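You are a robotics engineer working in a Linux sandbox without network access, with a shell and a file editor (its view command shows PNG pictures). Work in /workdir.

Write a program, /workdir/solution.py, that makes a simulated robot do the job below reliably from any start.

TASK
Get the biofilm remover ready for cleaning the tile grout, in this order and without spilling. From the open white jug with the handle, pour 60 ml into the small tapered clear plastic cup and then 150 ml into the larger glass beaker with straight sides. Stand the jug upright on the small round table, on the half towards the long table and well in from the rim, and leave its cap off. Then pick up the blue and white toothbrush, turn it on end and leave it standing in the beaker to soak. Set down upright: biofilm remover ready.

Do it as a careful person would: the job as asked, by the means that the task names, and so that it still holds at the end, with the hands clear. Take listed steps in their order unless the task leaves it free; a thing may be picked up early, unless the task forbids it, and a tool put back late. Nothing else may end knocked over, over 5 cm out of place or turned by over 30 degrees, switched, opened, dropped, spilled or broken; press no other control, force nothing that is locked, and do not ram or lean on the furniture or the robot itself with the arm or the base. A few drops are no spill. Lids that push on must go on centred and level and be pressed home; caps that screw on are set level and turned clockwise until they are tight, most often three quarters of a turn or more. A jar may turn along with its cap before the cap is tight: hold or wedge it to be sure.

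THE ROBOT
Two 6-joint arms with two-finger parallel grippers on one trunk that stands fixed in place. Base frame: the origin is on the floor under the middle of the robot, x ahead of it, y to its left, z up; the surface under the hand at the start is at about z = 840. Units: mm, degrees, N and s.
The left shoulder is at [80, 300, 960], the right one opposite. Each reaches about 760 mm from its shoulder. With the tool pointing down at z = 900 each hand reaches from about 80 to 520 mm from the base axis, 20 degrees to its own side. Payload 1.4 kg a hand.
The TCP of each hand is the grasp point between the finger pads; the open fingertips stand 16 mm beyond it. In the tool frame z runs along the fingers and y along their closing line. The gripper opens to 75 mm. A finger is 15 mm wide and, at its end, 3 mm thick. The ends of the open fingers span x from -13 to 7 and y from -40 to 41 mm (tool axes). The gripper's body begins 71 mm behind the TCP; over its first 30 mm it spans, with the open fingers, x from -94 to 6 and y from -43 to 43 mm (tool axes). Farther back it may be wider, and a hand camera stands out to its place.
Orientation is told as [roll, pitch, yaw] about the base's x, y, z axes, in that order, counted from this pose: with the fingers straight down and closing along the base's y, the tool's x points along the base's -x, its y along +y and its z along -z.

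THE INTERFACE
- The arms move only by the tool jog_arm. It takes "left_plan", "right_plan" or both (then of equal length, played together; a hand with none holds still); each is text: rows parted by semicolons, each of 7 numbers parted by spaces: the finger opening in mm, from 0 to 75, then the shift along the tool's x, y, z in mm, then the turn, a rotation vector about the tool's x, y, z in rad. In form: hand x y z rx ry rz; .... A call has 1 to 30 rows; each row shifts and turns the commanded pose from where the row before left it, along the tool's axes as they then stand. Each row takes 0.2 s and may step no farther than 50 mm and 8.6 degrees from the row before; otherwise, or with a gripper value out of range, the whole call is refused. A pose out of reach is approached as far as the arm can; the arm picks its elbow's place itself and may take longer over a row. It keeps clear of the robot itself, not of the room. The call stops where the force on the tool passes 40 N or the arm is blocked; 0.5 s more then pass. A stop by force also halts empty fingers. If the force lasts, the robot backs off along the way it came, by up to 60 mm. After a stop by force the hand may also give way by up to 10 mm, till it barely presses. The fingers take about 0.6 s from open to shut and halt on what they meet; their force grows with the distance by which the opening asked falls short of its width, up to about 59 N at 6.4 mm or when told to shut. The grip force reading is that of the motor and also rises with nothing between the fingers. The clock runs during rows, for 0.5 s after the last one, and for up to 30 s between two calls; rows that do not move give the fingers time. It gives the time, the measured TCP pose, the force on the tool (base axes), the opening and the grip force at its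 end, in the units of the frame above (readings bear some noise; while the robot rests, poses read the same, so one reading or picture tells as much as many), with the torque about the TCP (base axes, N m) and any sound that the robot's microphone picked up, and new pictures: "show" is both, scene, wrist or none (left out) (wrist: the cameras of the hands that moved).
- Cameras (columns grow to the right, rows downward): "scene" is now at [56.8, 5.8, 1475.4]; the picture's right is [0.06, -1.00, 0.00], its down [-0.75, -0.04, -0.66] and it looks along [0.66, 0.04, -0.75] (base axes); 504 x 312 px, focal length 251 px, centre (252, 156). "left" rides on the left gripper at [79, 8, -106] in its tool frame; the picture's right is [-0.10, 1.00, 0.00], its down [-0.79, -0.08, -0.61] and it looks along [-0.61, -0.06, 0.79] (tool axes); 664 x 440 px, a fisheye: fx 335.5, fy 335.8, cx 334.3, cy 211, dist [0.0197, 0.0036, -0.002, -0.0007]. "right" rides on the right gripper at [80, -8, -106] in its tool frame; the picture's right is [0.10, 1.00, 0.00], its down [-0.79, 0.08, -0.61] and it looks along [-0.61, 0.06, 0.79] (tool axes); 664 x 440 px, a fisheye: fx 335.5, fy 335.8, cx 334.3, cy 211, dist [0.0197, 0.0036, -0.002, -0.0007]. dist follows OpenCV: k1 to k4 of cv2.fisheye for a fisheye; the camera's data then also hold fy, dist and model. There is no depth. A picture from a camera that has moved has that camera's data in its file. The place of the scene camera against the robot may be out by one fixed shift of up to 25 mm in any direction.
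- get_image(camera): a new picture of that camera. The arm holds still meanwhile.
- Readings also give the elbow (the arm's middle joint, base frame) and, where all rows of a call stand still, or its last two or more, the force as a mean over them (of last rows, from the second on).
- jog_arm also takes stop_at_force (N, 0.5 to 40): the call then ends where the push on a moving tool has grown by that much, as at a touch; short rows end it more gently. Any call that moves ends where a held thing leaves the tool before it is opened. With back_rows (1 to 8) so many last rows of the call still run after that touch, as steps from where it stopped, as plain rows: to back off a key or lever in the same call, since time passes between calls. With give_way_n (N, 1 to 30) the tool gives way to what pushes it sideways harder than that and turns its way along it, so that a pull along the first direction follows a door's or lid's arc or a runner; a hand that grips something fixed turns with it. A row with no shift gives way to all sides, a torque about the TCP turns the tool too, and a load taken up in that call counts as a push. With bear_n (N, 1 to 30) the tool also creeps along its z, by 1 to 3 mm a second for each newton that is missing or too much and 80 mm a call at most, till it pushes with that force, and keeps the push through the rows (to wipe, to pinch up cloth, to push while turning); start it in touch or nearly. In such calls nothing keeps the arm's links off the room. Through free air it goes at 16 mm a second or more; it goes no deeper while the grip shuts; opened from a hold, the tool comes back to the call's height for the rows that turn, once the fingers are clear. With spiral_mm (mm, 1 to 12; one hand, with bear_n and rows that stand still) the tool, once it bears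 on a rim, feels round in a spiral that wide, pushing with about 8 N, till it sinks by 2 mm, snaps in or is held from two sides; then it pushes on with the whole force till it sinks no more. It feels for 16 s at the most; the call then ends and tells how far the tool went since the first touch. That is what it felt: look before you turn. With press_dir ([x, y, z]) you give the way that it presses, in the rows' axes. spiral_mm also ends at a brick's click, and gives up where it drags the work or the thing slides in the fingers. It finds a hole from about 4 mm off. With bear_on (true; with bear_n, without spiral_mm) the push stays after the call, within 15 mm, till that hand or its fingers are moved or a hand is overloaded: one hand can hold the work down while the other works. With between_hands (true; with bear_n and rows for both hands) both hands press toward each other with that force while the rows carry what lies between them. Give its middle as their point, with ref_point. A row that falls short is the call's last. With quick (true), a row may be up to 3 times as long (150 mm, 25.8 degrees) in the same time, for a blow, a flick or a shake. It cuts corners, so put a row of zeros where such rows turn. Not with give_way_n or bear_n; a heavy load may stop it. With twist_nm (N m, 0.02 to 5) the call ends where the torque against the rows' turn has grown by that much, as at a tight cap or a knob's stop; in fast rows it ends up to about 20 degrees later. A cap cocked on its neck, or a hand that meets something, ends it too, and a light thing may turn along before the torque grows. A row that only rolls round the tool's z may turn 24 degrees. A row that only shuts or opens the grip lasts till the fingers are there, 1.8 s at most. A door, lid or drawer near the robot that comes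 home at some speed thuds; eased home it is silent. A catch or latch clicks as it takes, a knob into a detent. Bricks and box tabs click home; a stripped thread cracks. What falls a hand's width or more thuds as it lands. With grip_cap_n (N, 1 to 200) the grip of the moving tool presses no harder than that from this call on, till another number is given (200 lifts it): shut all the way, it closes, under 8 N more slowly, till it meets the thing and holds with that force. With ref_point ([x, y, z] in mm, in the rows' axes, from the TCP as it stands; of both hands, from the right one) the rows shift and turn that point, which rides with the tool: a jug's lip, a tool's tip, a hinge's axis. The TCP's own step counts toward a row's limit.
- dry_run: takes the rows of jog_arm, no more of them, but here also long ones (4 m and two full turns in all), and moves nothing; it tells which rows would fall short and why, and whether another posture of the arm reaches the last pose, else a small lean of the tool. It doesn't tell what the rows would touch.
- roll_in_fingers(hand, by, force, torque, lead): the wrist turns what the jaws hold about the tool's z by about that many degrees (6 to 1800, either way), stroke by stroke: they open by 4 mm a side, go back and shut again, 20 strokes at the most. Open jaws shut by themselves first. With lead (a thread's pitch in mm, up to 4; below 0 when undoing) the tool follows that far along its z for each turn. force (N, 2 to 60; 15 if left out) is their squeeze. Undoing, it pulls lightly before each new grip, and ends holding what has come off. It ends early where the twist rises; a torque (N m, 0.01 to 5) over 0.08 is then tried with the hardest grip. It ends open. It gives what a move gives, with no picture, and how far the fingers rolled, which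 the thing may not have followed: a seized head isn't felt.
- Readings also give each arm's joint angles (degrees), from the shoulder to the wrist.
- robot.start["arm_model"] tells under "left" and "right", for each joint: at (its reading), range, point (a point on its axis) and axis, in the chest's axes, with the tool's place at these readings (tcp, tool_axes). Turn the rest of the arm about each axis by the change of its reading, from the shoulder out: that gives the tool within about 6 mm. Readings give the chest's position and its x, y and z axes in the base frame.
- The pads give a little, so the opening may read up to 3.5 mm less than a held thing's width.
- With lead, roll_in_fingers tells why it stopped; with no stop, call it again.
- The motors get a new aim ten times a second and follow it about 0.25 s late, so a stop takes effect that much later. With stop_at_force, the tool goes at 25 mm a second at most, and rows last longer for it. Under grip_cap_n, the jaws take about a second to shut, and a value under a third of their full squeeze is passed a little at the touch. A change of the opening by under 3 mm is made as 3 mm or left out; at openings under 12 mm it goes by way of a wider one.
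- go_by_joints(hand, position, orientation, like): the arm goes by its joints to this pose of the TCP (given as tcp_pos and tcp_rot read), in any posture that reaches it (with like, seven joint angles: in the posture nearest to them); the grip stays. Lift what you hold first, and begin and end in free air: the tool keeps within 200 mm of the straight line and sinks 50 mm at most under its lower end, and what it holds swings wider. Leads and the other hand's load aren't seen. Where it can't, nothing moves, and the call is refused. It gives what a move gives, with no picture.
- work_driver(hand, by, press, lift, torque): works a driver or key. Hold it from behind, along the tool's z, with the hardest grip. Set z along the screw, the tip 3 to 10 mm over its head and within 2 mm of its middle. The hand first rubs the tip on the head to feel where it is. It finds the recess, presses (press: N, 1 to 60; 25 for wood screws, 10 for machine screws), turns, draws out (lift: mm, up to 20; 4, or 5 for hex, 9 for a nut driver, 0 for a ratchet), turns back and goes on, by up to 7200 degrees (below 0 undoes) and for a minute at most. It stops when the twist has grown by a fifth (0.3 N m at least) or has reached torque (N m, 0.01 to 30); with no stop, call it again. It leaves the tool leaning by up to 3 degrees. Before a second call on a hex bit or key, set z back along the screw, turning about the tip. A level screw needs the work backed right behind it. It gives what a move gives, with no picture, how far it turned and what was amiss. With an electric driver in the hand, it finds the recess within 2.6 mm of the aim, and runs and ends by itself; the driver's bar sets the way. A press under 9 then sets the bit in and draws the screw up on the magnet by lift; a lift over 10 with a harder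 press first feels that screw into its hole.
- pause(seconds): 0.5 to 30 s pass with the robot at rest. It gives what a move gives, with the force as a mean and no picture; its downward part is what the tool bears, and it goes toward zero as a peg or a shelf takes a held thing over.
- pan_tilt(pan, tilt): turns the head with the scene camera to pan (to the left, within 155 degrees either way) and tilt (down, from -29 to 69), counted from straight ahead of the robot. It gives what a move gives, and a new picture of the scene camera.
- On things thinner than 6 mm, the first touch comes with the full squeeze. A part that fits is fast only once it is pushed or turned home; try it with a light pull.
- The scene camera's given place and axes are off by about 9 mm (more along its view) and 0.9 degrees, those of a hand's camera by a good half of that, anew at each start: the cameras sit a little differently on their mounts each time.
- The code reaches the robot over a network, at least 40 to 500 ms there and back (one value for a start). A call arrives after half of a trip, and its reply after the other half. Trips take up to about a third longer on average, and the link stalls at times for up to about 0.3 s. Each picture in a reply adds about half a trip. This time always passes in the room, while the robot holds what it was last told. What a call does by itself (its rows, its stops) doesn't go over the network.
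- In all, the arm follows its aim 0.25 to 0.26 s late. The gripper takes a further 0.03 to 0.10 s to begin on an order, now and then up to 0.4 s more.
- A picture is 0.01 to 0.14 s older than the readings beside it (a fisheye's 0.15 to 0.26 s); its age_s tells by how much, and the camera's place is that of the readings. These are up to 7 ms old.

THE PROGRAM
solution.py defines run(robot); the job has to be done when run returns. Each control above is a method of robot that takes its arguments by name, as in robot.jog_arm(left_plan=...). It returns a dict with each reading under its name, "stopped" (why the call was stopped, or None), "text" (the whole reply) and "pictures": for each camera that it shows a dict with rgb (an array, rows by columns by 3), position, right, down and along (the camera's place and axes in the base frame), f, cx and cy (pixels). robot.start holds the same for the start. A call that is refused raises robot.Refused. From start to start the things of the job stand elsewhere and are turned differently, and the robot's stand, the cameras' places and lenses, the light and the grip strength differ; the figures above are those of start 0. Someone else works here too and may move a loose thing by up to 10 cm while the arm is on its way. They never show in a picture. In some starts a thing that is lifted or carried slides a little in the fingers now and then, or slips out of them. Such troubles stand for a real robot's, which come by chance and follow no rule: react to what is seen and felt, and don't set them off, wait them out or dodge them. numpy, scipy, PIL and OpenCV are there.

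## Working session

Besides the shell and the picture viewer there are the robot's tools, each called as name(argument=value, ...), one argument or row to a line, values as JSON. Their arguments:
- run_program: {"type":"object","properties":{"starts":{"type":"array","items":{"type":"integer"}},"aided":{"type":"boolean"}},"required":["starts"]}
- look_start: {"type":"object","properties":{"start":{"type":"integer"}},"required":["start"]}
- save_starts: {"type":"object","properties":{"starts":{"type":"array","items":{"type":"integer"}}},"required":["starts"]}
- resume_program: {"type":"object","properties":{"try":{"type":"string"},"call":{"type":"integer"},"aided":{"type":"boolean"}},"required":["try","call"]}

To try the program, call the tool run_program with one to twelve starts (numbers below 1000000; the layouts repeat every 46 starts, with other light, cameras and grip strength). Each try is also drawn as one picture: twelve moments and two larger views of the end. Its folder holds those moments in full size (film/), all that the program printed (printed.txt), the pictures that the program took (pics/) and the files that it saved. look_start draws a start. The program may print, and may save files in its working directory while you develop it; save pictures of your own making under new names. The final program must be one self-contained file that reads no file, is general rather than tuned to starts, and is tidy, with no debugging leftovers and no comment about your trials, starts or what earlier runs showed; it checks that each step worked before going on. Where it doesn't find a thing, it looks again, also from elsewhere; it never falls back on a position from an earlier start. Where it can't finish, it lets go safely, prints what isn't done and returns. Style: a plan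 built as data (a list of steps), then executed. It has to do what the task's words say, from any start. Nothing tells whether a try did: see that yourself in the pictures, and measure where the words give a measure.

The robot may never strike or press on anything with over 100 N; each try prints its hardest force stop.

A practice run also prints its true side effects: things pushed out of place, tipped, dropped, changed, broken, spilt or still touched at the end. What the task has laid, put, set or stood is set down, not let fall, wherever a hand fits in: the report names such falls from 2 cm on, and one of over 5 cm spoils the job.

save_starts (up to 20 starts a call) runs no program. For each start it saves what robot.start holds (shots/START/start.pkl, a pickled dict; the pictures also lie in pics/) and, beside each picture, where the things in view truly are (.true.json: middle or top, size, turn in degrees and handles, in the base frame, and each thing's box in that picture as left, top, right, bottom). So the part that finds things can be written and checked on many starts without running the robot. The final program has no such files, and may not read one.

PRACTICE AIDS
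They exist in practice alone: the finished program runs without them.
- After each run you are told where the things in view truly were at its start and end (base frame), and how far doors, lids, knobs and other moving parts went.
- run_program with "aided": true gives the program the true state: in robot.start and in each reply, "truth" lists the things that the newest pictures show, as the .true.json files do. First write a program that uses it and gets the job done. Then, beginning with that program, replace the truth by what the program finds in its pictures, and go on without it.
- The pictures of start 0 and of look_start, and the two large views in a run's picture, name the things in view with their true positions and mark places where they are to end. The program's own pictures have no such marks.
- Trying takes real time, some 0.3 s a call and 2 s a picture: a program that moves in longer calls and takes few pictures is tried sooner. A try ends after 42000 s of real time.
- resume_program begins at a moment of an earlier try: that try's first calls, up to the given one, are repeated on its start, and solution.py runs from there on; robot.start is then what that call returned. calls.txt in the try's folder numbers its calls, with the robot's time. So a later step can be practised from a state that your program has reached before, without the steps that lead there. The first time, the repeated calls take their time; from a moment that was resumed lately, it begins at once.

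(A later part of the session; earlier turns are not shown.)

View /workdir/dev/g.png

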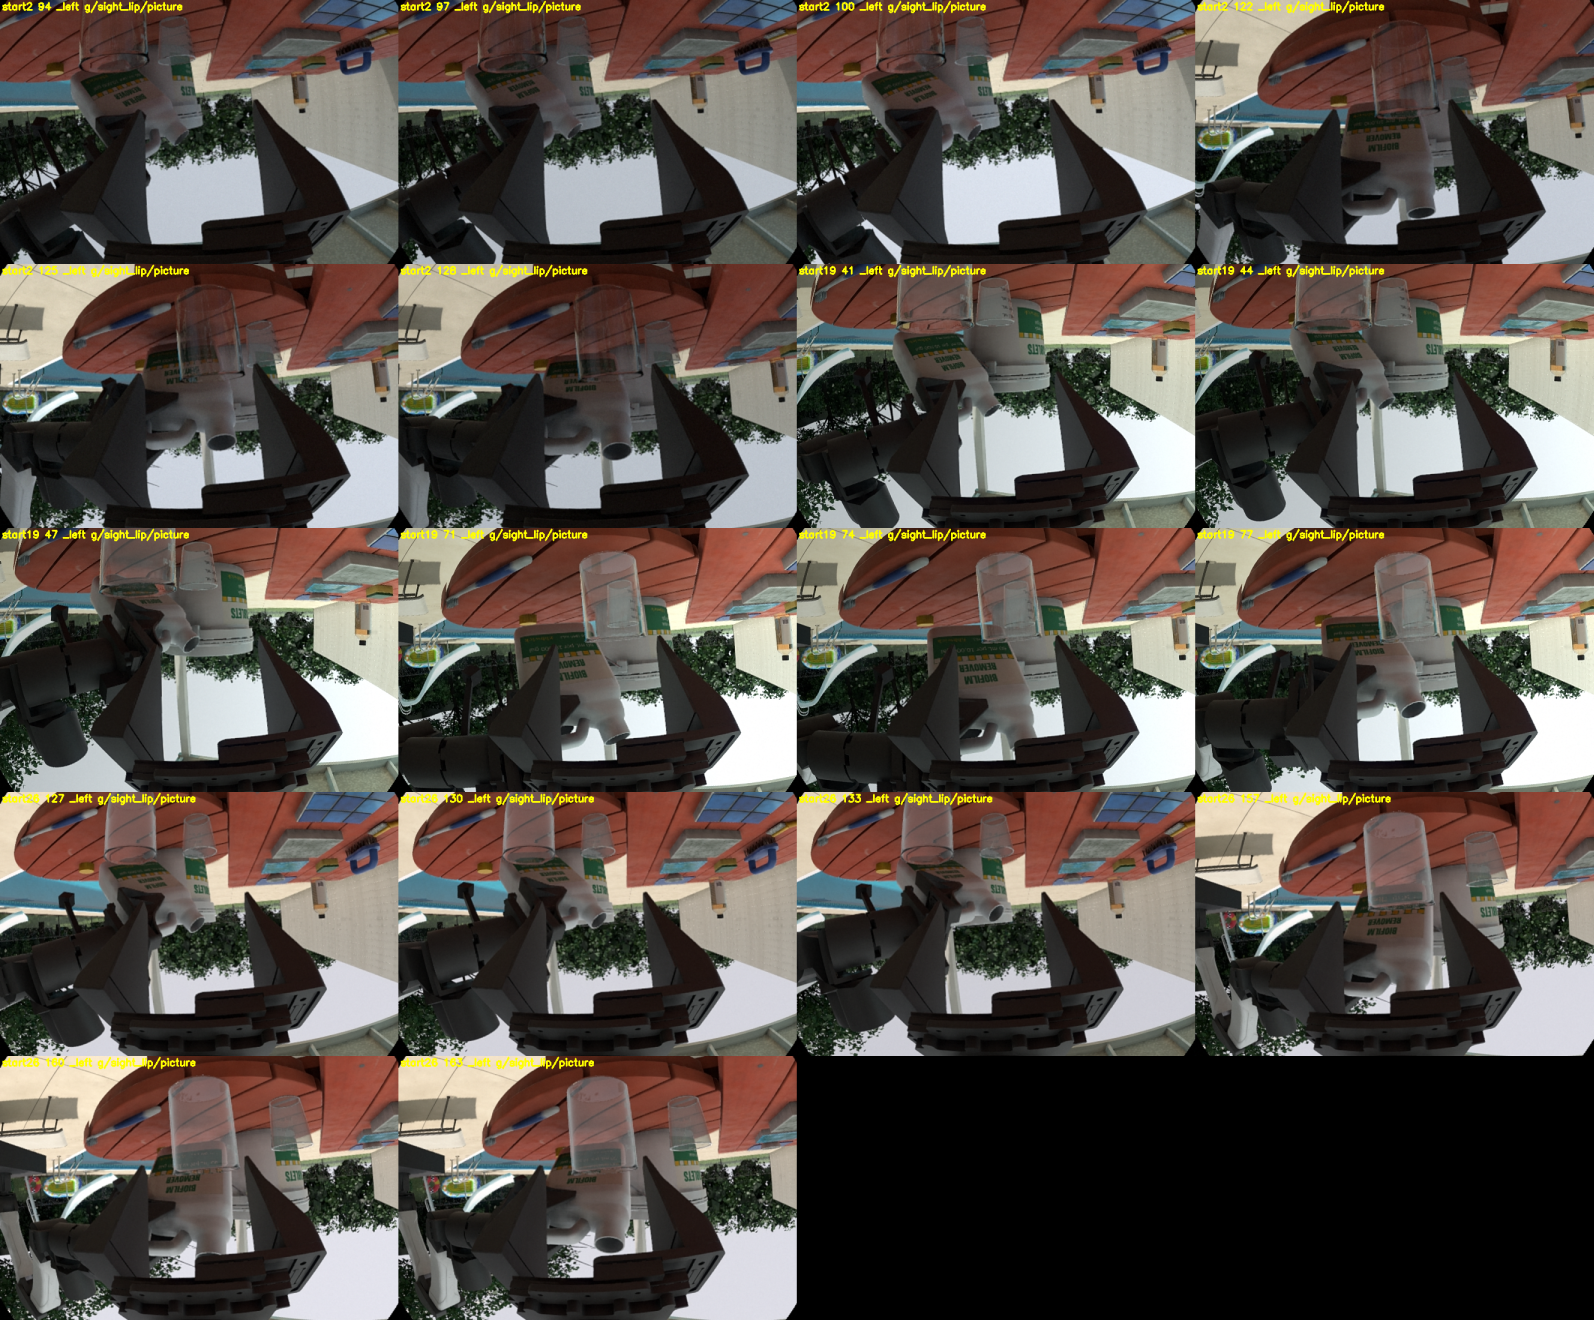

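```bash
cd /workdir; ls; wc -l src/*.py; ls dev
```

```text
bak
dev
pics
runs
shots
solution.py
src
start0
  148 src/a_kin.py
  108 src/b_geo.py
  209 src/c_vis.py
  359 src/d_things.py
   38 src/d_x_gauge.py
  368 src/e_plan.py
  145 src/f_arm.py
  523 src/g_job.py
 1898 total
aid1.py
aid2.py
build.sh
cam.py
crop.py
dbg_travel.py
dry.py
e1.py
e10.py
e11.py
e12.py
e13.py
e2.py
e3.py
e4.py
e5.py
e6.py
e7.py
e8.py
e9.py
env.py
g.png
g1.png
g2.png
grid.py
held.py
hooks.py
jugm.py
kin.py
lay.py
lg.sh
lib.py
log1.py
lv.py
lw.py
lz.py
m1.png
mk.sh
mock.py
mock2.py
mont.py
pics.py
plan1.py
plan2.py
plan3.py
plan4.py
plan5.py
plan6.py
plan7.py
plan8.py
plan9.py
pourx.py
rec.py
replay.py
show.sh
summ.py
t.py
t_back.py
t_cal.py
t_cal2.py
t_cal3.py
t_close.py
t_eval.py
t_find.py
t_find2.py
t_jug.py
t_jug2.py
t_rect.py
t_scene.py
t_wall.py
x1.py
z.png
```

```bash
cd /workdir; cat src/a_*.py src/b_*.py src/c_*.py
```

```text
"""Doses the biofilm remover into the cup and the beaker, stands the jug back and puts the toothbrush in to soak.

Lengths are in mm, angles in degrees, poses are (position, rotation matrix) in the robot's base frame.
"""
import contextlib
import math
import time

import cv2
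import numpy as np
from scipy.optimize import least_squares
from scipy.spatial import cKDTree
from scipy.spatial.transform import Rotation


class Trouble(Exception):
    """A step could not be done."""


# ---------------------------------------------------------------- kinematics

TABLE = 840.0
UP = np.array([0.0, 0.0, 1.0])
FINGERS_DOWN = np.diag([-1.0, 1.0, -1.0])
ARM_BASE = {'left': np.array([60.0, 300.0, 960.0]), 'right': np.array([60.0, -300.0, 960.0])}
SHOULDER, UPPER_ARM, FOREARM, ELBOW_OFFSET, WRIST = 20.0, 264.0, 252.2, 13.77, 74.0
WRIST_TO_TCP = np.array([44.0, 0.0, 166.3])
JOINT_LOW = np.array([-148.0, -88.0, 15.0, -88.0, -88.0, -118.0])
JOINT_HIGH = np.array([148.0, 118.0, 175.0, 88.0, 88.0, 118.0])
STIFFNESS = np.array([80.0, 80.0, 80.0, 10.0, 10.0, 10.0])
CAMERA_ON_TOOL = {'left': np.array([79.0, 8.0, -106.0]), 'right': np.array([80.0, -8.0, -106.0])}


def rx(angle):
    c, s = math.cos(math.radians(angle)), math.sin(math.radians(angle))
    return np.array([[1, 0, 0], [0, c, -s], [0, s, c]])


def ry(angle):
    c, s = math.cos(math.radians(angle)), math.sin(math.radians(angle))
    return np.array([[c, 0, s], [0, 1, 0], [-s, 0, c]])


def rz(angle):
    c, s = math.cos(math.radians(angle)), math.sin(math.radians(angle))
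    return np.array([[c, -s, 0], [s, c, 0], [0, 0, 1]])


def turn(vector):
    return Rotation.from_rotvec(np.radians(vector)).as_matrix()


def turn_of(matrix):
    return np.degrees(Rotation.from_matrix(matrix).as_rotvec())


def wrap(angle):
    return (angle + 180.0) % 360.0 - 180.0


def bearing(vector):
    return math.degrees(math.atan2(vector[1], vector[0]))


def towards(azimuth):
    return rz(azimuth)[:, 0]


def on_table(xy, height=0.0):
    return np.array([xy[0], xy[1], TABLE + height])


def aim(azimuth, dip):
    """Tool rotation with the fingers along an azimuth, dipped below level, closing horizontally."""
    return rz(azimuth) @ ry(dip - 90) @ FINGERS_DOWN


def from_angles(roll, pitch, yaw):
    return rz(yaw) @ ry(pitch) @ rx(roll) @ FINGERS_DOWN


def angles_of(rot):
    """Roll, pitch and yaw of a tool rotation; sound also where the fingers are level."""
    m = rot @ FINGERS_DOWN
    yaw, pitch = bearing(m[:, 0]), math.degrees(math.atan2(-m[2, 0], math.hypot(m[0, 0], m[1, 0])))
    return [bearing((ry(-pitch) @ rz(-yaw) @ m)[1:, 1]), pitch, yaw]


def compose(a, b):
    return a[0] + a[1] @ b[0], a[1] @ b[1]


def invert(a):
    return -a[1].T @ a[0], a[1].T


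def place(pose, points):
    return pose[0] + np.asarray(points, float) @ pose[1].T


def blend(a, b, share):
    return a[0] + share * (b[0] - a[0]), a[1] @ turn(share * turn_of(a[1].T @ b[1]))


def chain(hand, q):
    """Tool pose, and a point on each joint's axis with its direction."""
    yaw = rz(q[0])
    shoulder = ARM_BASE[hand] + SHOULDER * yaw[:, 0]
    elbow = shoulder + UPPER_ARM * (yaw @ ry(q[1]))[:, 2]
    wrist = elbow + FOREARM * (yaw @ ry(q[1] + q[2] - ELBOW_OFFSET))[:, 2]
    link = yaw @ ry(q[1] + q[2] + q[3])
    centre = wrist + WRIST * link[:, 2]
    rot = link @ rx(q[4]) @ rz(q[5])
    points = np.array([ARM_BASE[hand], shoulder, elbow, wrist, centre, centre])
    axes = np.array([UP, yaw[:, 1], yaw[:, 1], yaw[:, 1], link[:, 0], rot[:, 2]])
    return (centre + rot @ WRIST_TO_TCP, rot), points, axes


def joints(hand, pose):
    """Joint angles for a tool pose, and the reach that is left to spare."""
    centre = pose[0] - pose[1] @ WRIST_TO_TCP - ARM_BASE[hand]
    yaw = bearing(centre)
    m = rz(-yaw) @ pose[1]
    slope = math.degrees(math.atan2(m[0, 2], m[2, 2]))
    slope += 360 * (slope < -60)
    out = math.hypot(centre[0], centre[1]) - SHOULDER - WRIST * math.sin(math.radians(slope))
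    high = centre[2] - WRIST * math.cos(math.radians(slope))
    span = math.hypot(out, high)
    bend = math.acos(min(1.0, max(-1.0, (span ** 2 - UPPER_ARM ** 2 - FOREARM ** 2) / (2 * UPPER_ARM * FOREARM))))
    lean = math.degrees(math.atan2(out, high)
                        - math.atan2(FOREARM * math.sin(bend), UPPER_ARM + FOREARM * math.cos(bend)))
    elbow = math.degrees(bend) + ELBOW_OFFSET
    swing = math.degrees(math.asin(min(1.0, max(-1.0, -m[1, 2]))))
    roll = math.degrees(math.atan2(m[1, 0], m[1, 1]))
    return np.array([yaw, lean, elbow, slope - lean - elbow, swing, roll]), UPPER_ARM + FOREARM - span


def ease(hand, pose):
    """How far a pose lies within the arm's limits: in mm of reach, a degree of a joint counting as 2 mm."""
    q, spare = joints(hand, pose)
    return min(spare, 2 * np.min(JOINT_HIGH - q), 2 * np.min(np.delete(q - JOINT_LOW, 2)))


def give(hand, q, centre_of_mass):
    """Degrees by which each joint yields to one newton hanging at a point of the tool."""
    pose, points, axes = chain(hand, q)
    torque = np.sum(axes * np.cross(place(pose, centre_of_mass) - points, -UP), axis=1) / 1000
    return np.degrees(torque / STIFFNESS)


# ---------------------------------------------------------------- shapes

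def block(x, y, z, step=16.0):
    axes = [np.linspace(a, b, int(abs(b - a) / step) + 2) for a, b in (x, y, z)]
    return np.stack(np.meshgrid(*axes), -1).reshape(-1, 3)


def ring(radius, z, x=0.0, count=16):
    angle = (np.arange(count) + 0.5) * 2 * np.pi / count
    return np.c_[x + radius * np.cos(angle), radius * np.sin(angle), np.full(count, float(z))]


def rounded(inset, z, count=16):
    """The jug's section, a rectangle with round corners, so far inside its full size."""
    corner = 15.0 - inset / 2
    points = ring(corner, z, count=count)
    return points + np.sign(points) * [63.5 - inset - corner, 31.7 - inset - corner, 0]


# The small table's frame lies in the middle of its oval top, with x towards the long table.
OVAL = np.array([345.0, 250.0])
LONG_TABLE_EDGE = 260.0


def inside(table, points):
    """About how far points lie within the small table's rim."""
    local = place(invert(table), points)[..., :2]
    size = np.linalg.norm(local / OVAL, axis=-1) + 1e-9
    return (1 - size) * size / (np.linalg.norm(local / OVAL ** 2, axis=-1) + 1e-12)


# The jug's frame stands in the middle of its foot, with x towards the spout.
NECK = np.array([39.4, 0.0, 196.0])
NECK_RADIUS = 17.9
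JUG_BODY = np.vstack([rounded(0, z) for z in np.linspace(0, 135, 10)])
JUG_CLOUD = np.vstack([JUG_BODY] + [block((-32, 32), (y, y), (0, 135)) for y in (-32, 32)]
                      + [ring(r, z, NECK[0]) for r, z in ((23, 160), (NECK_RADIUS, 175), (NECK_RADIUS, 196))]
                      + [block((-60, 12), (-8, 8), (150, 190))])
JUG_MASS_CENTRE = np.array([0.0, 0.0, 55.0])
JUG_FOOT = JUG_CLOUD[JUG_CLOUD[:, 2] == 0]
BRUSH_TIP = np.array([95.0, 0.0, 4.0])
BRUSH_CLOUD = np.c_[np.linspace(-95, 95, 12), np.zeros(12), np.full(12, 5.0)]
HAND_BODY = np.vstack([block((-94, 7), (-44, 44), (-101, -71), 24), block((-78, -10), (-34, 34), (-240, -101), 24),
                       block((7, 60), (-12, 12), (-118, -98), 24), block((60, 100), (-22, 22), (-126, -90), 24)])
WIDE_OPEN, NECK_OPENING, BRUSH_OPENING = 75.0, 52.0, 38.0


def hand_cloud(opening):
    """Points on the fingers, the gripper's body and its camera, in the tool's frame."""
    fingers = [[x, side * (opening / 2 + 3 + 19 * t), 16 - 87 * t] for t in np.linspace(0, 1, 7)
               for x in np.linspace(-13 - 81 * t, 7, 6) for side in (-1, 1)]
    return np.vstack([fingers, HAND_BODY])


HAND_CLOUD = hand_cloud(62.0)


def arm_cloud(hand, pose):
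    """Points on the hand and around the forearm."""
    _, points, _ = chain(hand, joints(hand, pose)[0])
    line = np.vstack([np.linspace(points[2], points[3], 10), np.linspace(points[3], points[4], 3)])
    return np.vstack([place(pose, HAND_CLOUD)] + [line + 38 * way for way in np.r_[np.eye(3), -np.eye(3)]])


def headroom(points, posts, side, floor=0.0):
    """Least height of the points over the table and over the posts (x, y, radius, height) that they come near."""
    below = np.full(len(points), floor)
    for x, y, radius, height in posts:
        near = (points[:, 0] - x) ** 2 + (points[:, 1] - y) ** 2 < (radius + side) ** 2
        below[near] = np.maximum(below[near], height)
    return np.min(points[:, 2] - TABLE - below)


def room(points, posts):
    """Least distance of the points from the posts, sideways or above."""
    posts = np.reshape(posts, (-1, 4))
    beside = np.hypot(points[:, :1] - posts[:, 0], points[:, 1:2] - posts[:, 1]) - posts[:, 2]
    return np.min(np.maximum(beside, points[:, 2:] - TABLE - posts[:, 3]), initial=300.0)


def within(points, posts):
    """Whether each point lies in one of the posts."""
    posts, high = np.reshape(posts, (-1, 4)), points[..., 2:] - TABLE
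    near = np.linalg.norm(points[..., None, :2] - posts[:, :2], axis=-1) < posts[:, 2]
    return np.any(near & (high > 0) & (high < posts[:, 3]), axis=-1)


def shifted(pose, by):
    return pose[0] + by, pose[1]


def backed(pose, distance):
    return shifted(pose, -distance * pose[1][:, 2])


def heading_of(pose):
    return bearing(pose[1][:, 0])


def flat_on_table(pose):
    return on_table(pose[0]), rz(heading_of(pose))


def radial(point):
    """Azimuth of a point as seen from the right shoulder."""
    return bearing(point[:2] - ARM_BASE['right'][:2])


# ---------------------------------------------------------------- pictures

PLANK, PLANK_SKEW = 72.6, 18.6


def blur(image, sigma):
    return cv2.GaussianBlur(image, (0, 0), sigma)


def unit(vectors):
    return vectors / (np.linalg.norm(vectors, axis=-1, keepdims=True) + 1e-9)


def lookup(image, uv):
    """Image values at pixel positions of any shape; zero outside the picture."""
    flat = uv.reshape(-1, 2).astype(np.float32)
    rows = np.zeros(((len(flat) // 1024 + 1) * 1024, 2), np.float32)
    rows[:len(flat)] = flat
    values = cv2.remap(image, rows.reshape(-1, 1024, 2), None, cv2.INTER_LINEAR)
    return values.reshape(len(rows), -1)[:len(flat)].reshape(uv.shape[:-1] + image.shape[2:])


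class View:
    """A picture with its camera. `pose` starts as the robot reports it and can be corrected from what is seen."""

    def __init__(self, picture, pivot=None):
        self.rgb = np.asarray(picture['rgb'], np.float32)
        axes = np.array([picture['right'], picture['down'], picture['along']], float).T
        self.pose = self.reported = (np.array(picture['position'], float), Rotation.from_matrix(axes).as_matrix())
        self.pivot = self.pose[0] if pivot is None else pivot
        self.focal = np.array([picture['f'], picture.get('fy', picture['f'])])
        self.centre = np.array([picture['cx'], picture['cy']]) - 0.5
        self.lens = picture.get('dist') if picture.get('model') == 'fisheye' else None
        self.open = np.ones(self.rgb.shape[:2], np.float32)
        self.fields = {}

    def bend(self, angle):
        k, square = self.lens, angle * angle
        return angle * (1 + square * (k[0] + square * (k[1] + square * (k[2] + square * k[3]))))

    def pixels(self, local):
        """Pixel positions of points given in the camera's frame."""
        if self.lens is None:
            scale = 1 / np.maximum(local[..., 2:], 1.0)
        else:
            off = np.hypot(local[..., :1], local[..., 1:2]) + 1e-6
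            scale = self.bend(np.minimum(np.arctan2(off, local[..., 2:]), 1.5)) / off
        return self.centre + self.focal * scale * local[..., :2]

    def project(self, points):
        return self.pixels((points - self.pose[0]) @ self.pose[1])

    def rays(self, uv):
        """Directions, in the camera's frame, of pixel positions."""
        flat = (uv - self.centre) / self.focal
        off = np.linalg.norm(flat, axis=-1, keepdims=True) + 1e-9
        angle = np.arctan(off) if self.lens is None else off
        for _ in range(0 if self.lens is None else 3):
            angle = angle * off / self.bend(angle)
        return np.concatenate([flat / off * np.sin(angle), np.cos(angle)], -1)

    def ground(self, uv, height=0.0):
        """Where the rays through pixels meet a level plane; very far away for those that do not."""
        rays = self.rays(uv) @ self.pose[1].T
        return self.pose[0] + rays * (self.pose[0][2] - TABLE - height) / np.maximum(-rays[..., 2:], 1e-3)

    def field(self, name):
        if name not in self.fields:
            self.fields[name] = getattr(self, 'make_' + name)().astype(np.float32)
        return self.fields[name]

    def make_red(self):
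        r, g, _ = cv2.split(blur(self.rgb, 0.7))
        return np.clip(((r - g) / (r + g + 12) - 0.12) / 0.16, 0, 1)

    def make_blue(self):
        r, g, b = cv2.split(blur(self.rgb, 0.6))
        return np.clip((b - np.maximum(r, g)) / (b + r + 12) / 0.14, 0, 1)

    def make_yellow(self):
        r, g, b = cv2.split(blur(self.rgb, 0.6))
        return np.clip(((g - b) / (g + b + 12) - 0.22) / 0.15, 0, 1) * (r > g)

    def make_green(self):
        r, g, b = cv2.split(blur(self.rgb, 0.6))
        return np.clip(((g - np.maximum(r, b)) / (g + r + 12) - 0.04) / 0.08, 0, 1)

    def make_pale(self):
        r, g, b = cv2.split(blur(self.rgb, 0.6))
        high, low = np.maximum(np.maximum(r, g), b), np.minimum(np.minimum(r, g), b)
        return np.clip((0.24 - (high - low) / (high + low + 12)) / 0.12, 0, 1) * np.clip(high / 25 - 1, 0, 1)

    def make_light(self):
        return np.log(self.rgb + 14)

    def make_edges(self):
        """Edge strength against the surroundings, with its direction as a doubled angle."""
        smooth = blur(self.field('light'), 0.7)
        gx, gy = (cv2.Scharr(smooth, -1, *order) / 32 for order in ((1, 0), (0, 1)))
        xx, yy, xy = ((a * b).mean(2) for a, b in ((gx, gx), (gy, gy), (gx, gy)))
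        level = np.maximum(blur(xx + yy, 2.0) * 1.5, xx + yy) + 0.014 ** 2
        return np.dstack([xx - yy, 2 * xy]) / level[..., None] * self.open[..., None]

    def edges(self, sigma):
        if sigma not in self.fields:
            self.fields[sigma] = blur(self.field('edges'), sigma) * math.hypot(1.2, sigma) / 1.2
        return self.fields[sigma]

    def cover(self, hand, opening):
        """Blinds the parts of a hand's picture that show its own gripper."""
        side = 1 if hand == 'left' else -1
        axes = np.array([[-0.10 * side, 1.0, 0.0], [-0.79, -0.08 * side, -0.61], [-0.61, -0.06 * side, 0.79]]).T
        inner = opening / 2 - 2
        parts = [block((-94, 10), (-66, 66), (-72, -66), 12)]
        parts += [np.array([[x, way * (inner + y), z] for x, y, z in
                            ((9, 0, 18), (-15, 0, 18), (9, 7, 18), (9, 0, -70), (9, 30, -70), (-94, 0, -70),
                             (-94, 30, -70))]) for way in (-1, 1)]
        for part in parts:
            self.blind(self.pixels((part - CAMERA_ON_TOOL[hand]) @ axes))

    def blind(self, uv):
        hull = cv2.convexHull(uv.astype(np.int32))
        cv2.fillConvexPoly(self.open, hull, 0.0)
        cv2.polylines(self.open, [hull], True, 0.0, 5)
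        self.fields = {}


def refine(score, start, spread, rounds=8, count=160):
    """Climbs to the nearest peak of a score that takes many parameter sets at once."""
    random = np.random.default_rng(0)
    middle, shape = np.array(start, float), np.diag(np.square(np.array(spread, float)))
    for _ in range(rounds):
        tries = middle + random.standard_normal((count, len(middle))) @ np.linalg.cholesky(shape).T
        best = tries[np.argsort(-score(tries))[:count // 8]]
        shape = 0.25 * shape + 0.75 * (best - middle).T @ (best - middle) / len(best)
        middle = best.mean(0)
    return middle, float(score(middle[None])[0])


def plank_marks(view):
    """Pixels on the dark gaps between red planks, and pixels a little further along each gap."""
    smooth = blur(view.field('light')[..., 0], 1.1)
    xx, yy, xy = (cv2.Sobel(smooth, -1, *order) / 4 for order in ((2, 0), (0, 2), (1, 1)))
    depth = (xx + yy) / 2 + np.hypot((xx - yy) / 2, xy)
    v, u = np.nonzero((depth > 0.018) & (view.open > 0))
    angle = 0.5 * np.arctan2(2 * xy[v, u], xx[v, u] - yy[v, u])
    uv, across = np.c_[u, v].astype(float), np.c_[np.cos(angle), np.sin(angle)]
    before, here, after = (lookup(depth, uv + k * across) for k in (-1, 0, 1))
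    sides = [lookup(view.field('red'), uv + k * across) for k in (-5, 5)]
    keep = (here > before) & (here >= after) & (np.minimum(*sides) > 0.8)
    uv += across * np.clip(0.5 * (before - after) / (before - 2 * here + after - 1e-9), -1, 1)[:, None]
    return uv[keep], (uv + 2 * across[:, ::-1] * [1, -1])[keep]


def plank_heading(view, table):
    """Azimuth of the small table's planks, from a camera whose pose is about right."""
    points = view.ground(plank_marks(view)[0])
    points = points[inside(table, points) > 10][:, :2]
    azimuths = bearing(table[1][:, 0]) + PLANK_SKEW + np.arange(-25, 25, 0.2)
    across = points @ np.array([np.sin(np.radians(azimuths)), -np.cos(np.radians(azimuths))])
    strength = [np.abs(np.exp(2j * np.pi * across / (PLANK * k)).sum(0)) for k in np.arange(0.94, 1.07, 0.01)]
    return float(azimuths[np.max(strength, axis=0).argmax()])


def level_by_planks(view, table, doubt):
    """Corrects a camera's turn and height so that the planks lie flat, evenly spaced and along their heading.

    `doubt` is how far, in degrees, the pose may be out. Returns how well the planks tell the pose (0 = not at all).
    """
    marks = [view.rays(uv) @ view.pose[1].T for uv in plank_marks(view)]
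    eye, high = view.pose[0], view.pose[0][2] - TABLE
    along, across = (table[1] @ rz(PLANK_SKEW)).T[:2]
    spots = [ray * high / np.maximum(-ray[:, 2:], 1e-3) for ray in marks]
    keep = ((marks[0][:, 2] < -0.17) & (inside(table, eye + spots[0]) > -40)
            & (np.abs(unit(spots[1] - spots[0]) @ along) > 0.92))
    rays = marks[0][keep]
    if len(rays) < 60:
        return 0.0
    rays = rays[np.linspace(0, len(rays) - 1, min(len(rays), 240)).astype(int)]
    limits = np.array([doubt, doubt, doubt, 3.0 + doubt])

    def phases(sets):
        turned = np.einsum('nij,mj->nmi', turn(sets[:, :3]), rays)
        return (turned @ across) * (high + sets[:, 3:4]) / np.maximum(-turned[..., 2], 0.05) * 2 * np.pi / PLANK

    def score(sets):
        return np.abs(np.exp(1j * phases(sets)).mean(1)) - 0.01 * np.square(sets / limits).sum(1)

    sets = np.random.default_rng(0).standard_normal((2500, 4)) * limits
    best = max((refine(score, start, limits / 3, 6, 80) for start in sets[np.argsort(-score(sets))[:4]]),
               key=lambda found: found[1])[0]
    reach = high / -(rays @ turn(best[:3]).T)[:, 2]
    pixel = np.maximum(reach / view.focal[0] * np.hypot(1, reach / high * np.abs(rays @ across)), 0.5)

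    def misses(p):
        return np.angle(np.exp(1j * (phases(p[None])[0] - p[4]))) * PLANK / (2 * np.pi) / pixel

    start = np.r_[best, np.angle(np.exp(1j * phases(best[None])).mean())]
    for scale in (3.0, 1.0):
        start = least_squares(lambda p: np.r_[misses(p), p[:4] / limits * 2], start, loss='cauchy', f_scale=scale).x
    good = np.abs(misses(start)) < 1.5
    lines = np.round((phases(start[None])[0] - start[4])[good] / (2 * np.pi))
    if good.mean() < 0.5 or np.linalg.norm(start[:3]) > 3 * doubt or np.sum(np.unique(lines, return_counts=True)[1] >= 8) < 3:
        return 0.0
    swung = view.pivot + turn(start[:3]) @ (eye - view.pivot)
    view.pose = (np.r_[swung[:2], eye[2] + start[3]], turn(start[:3]) @ view.pose[1])
    return float(good.mean())
```

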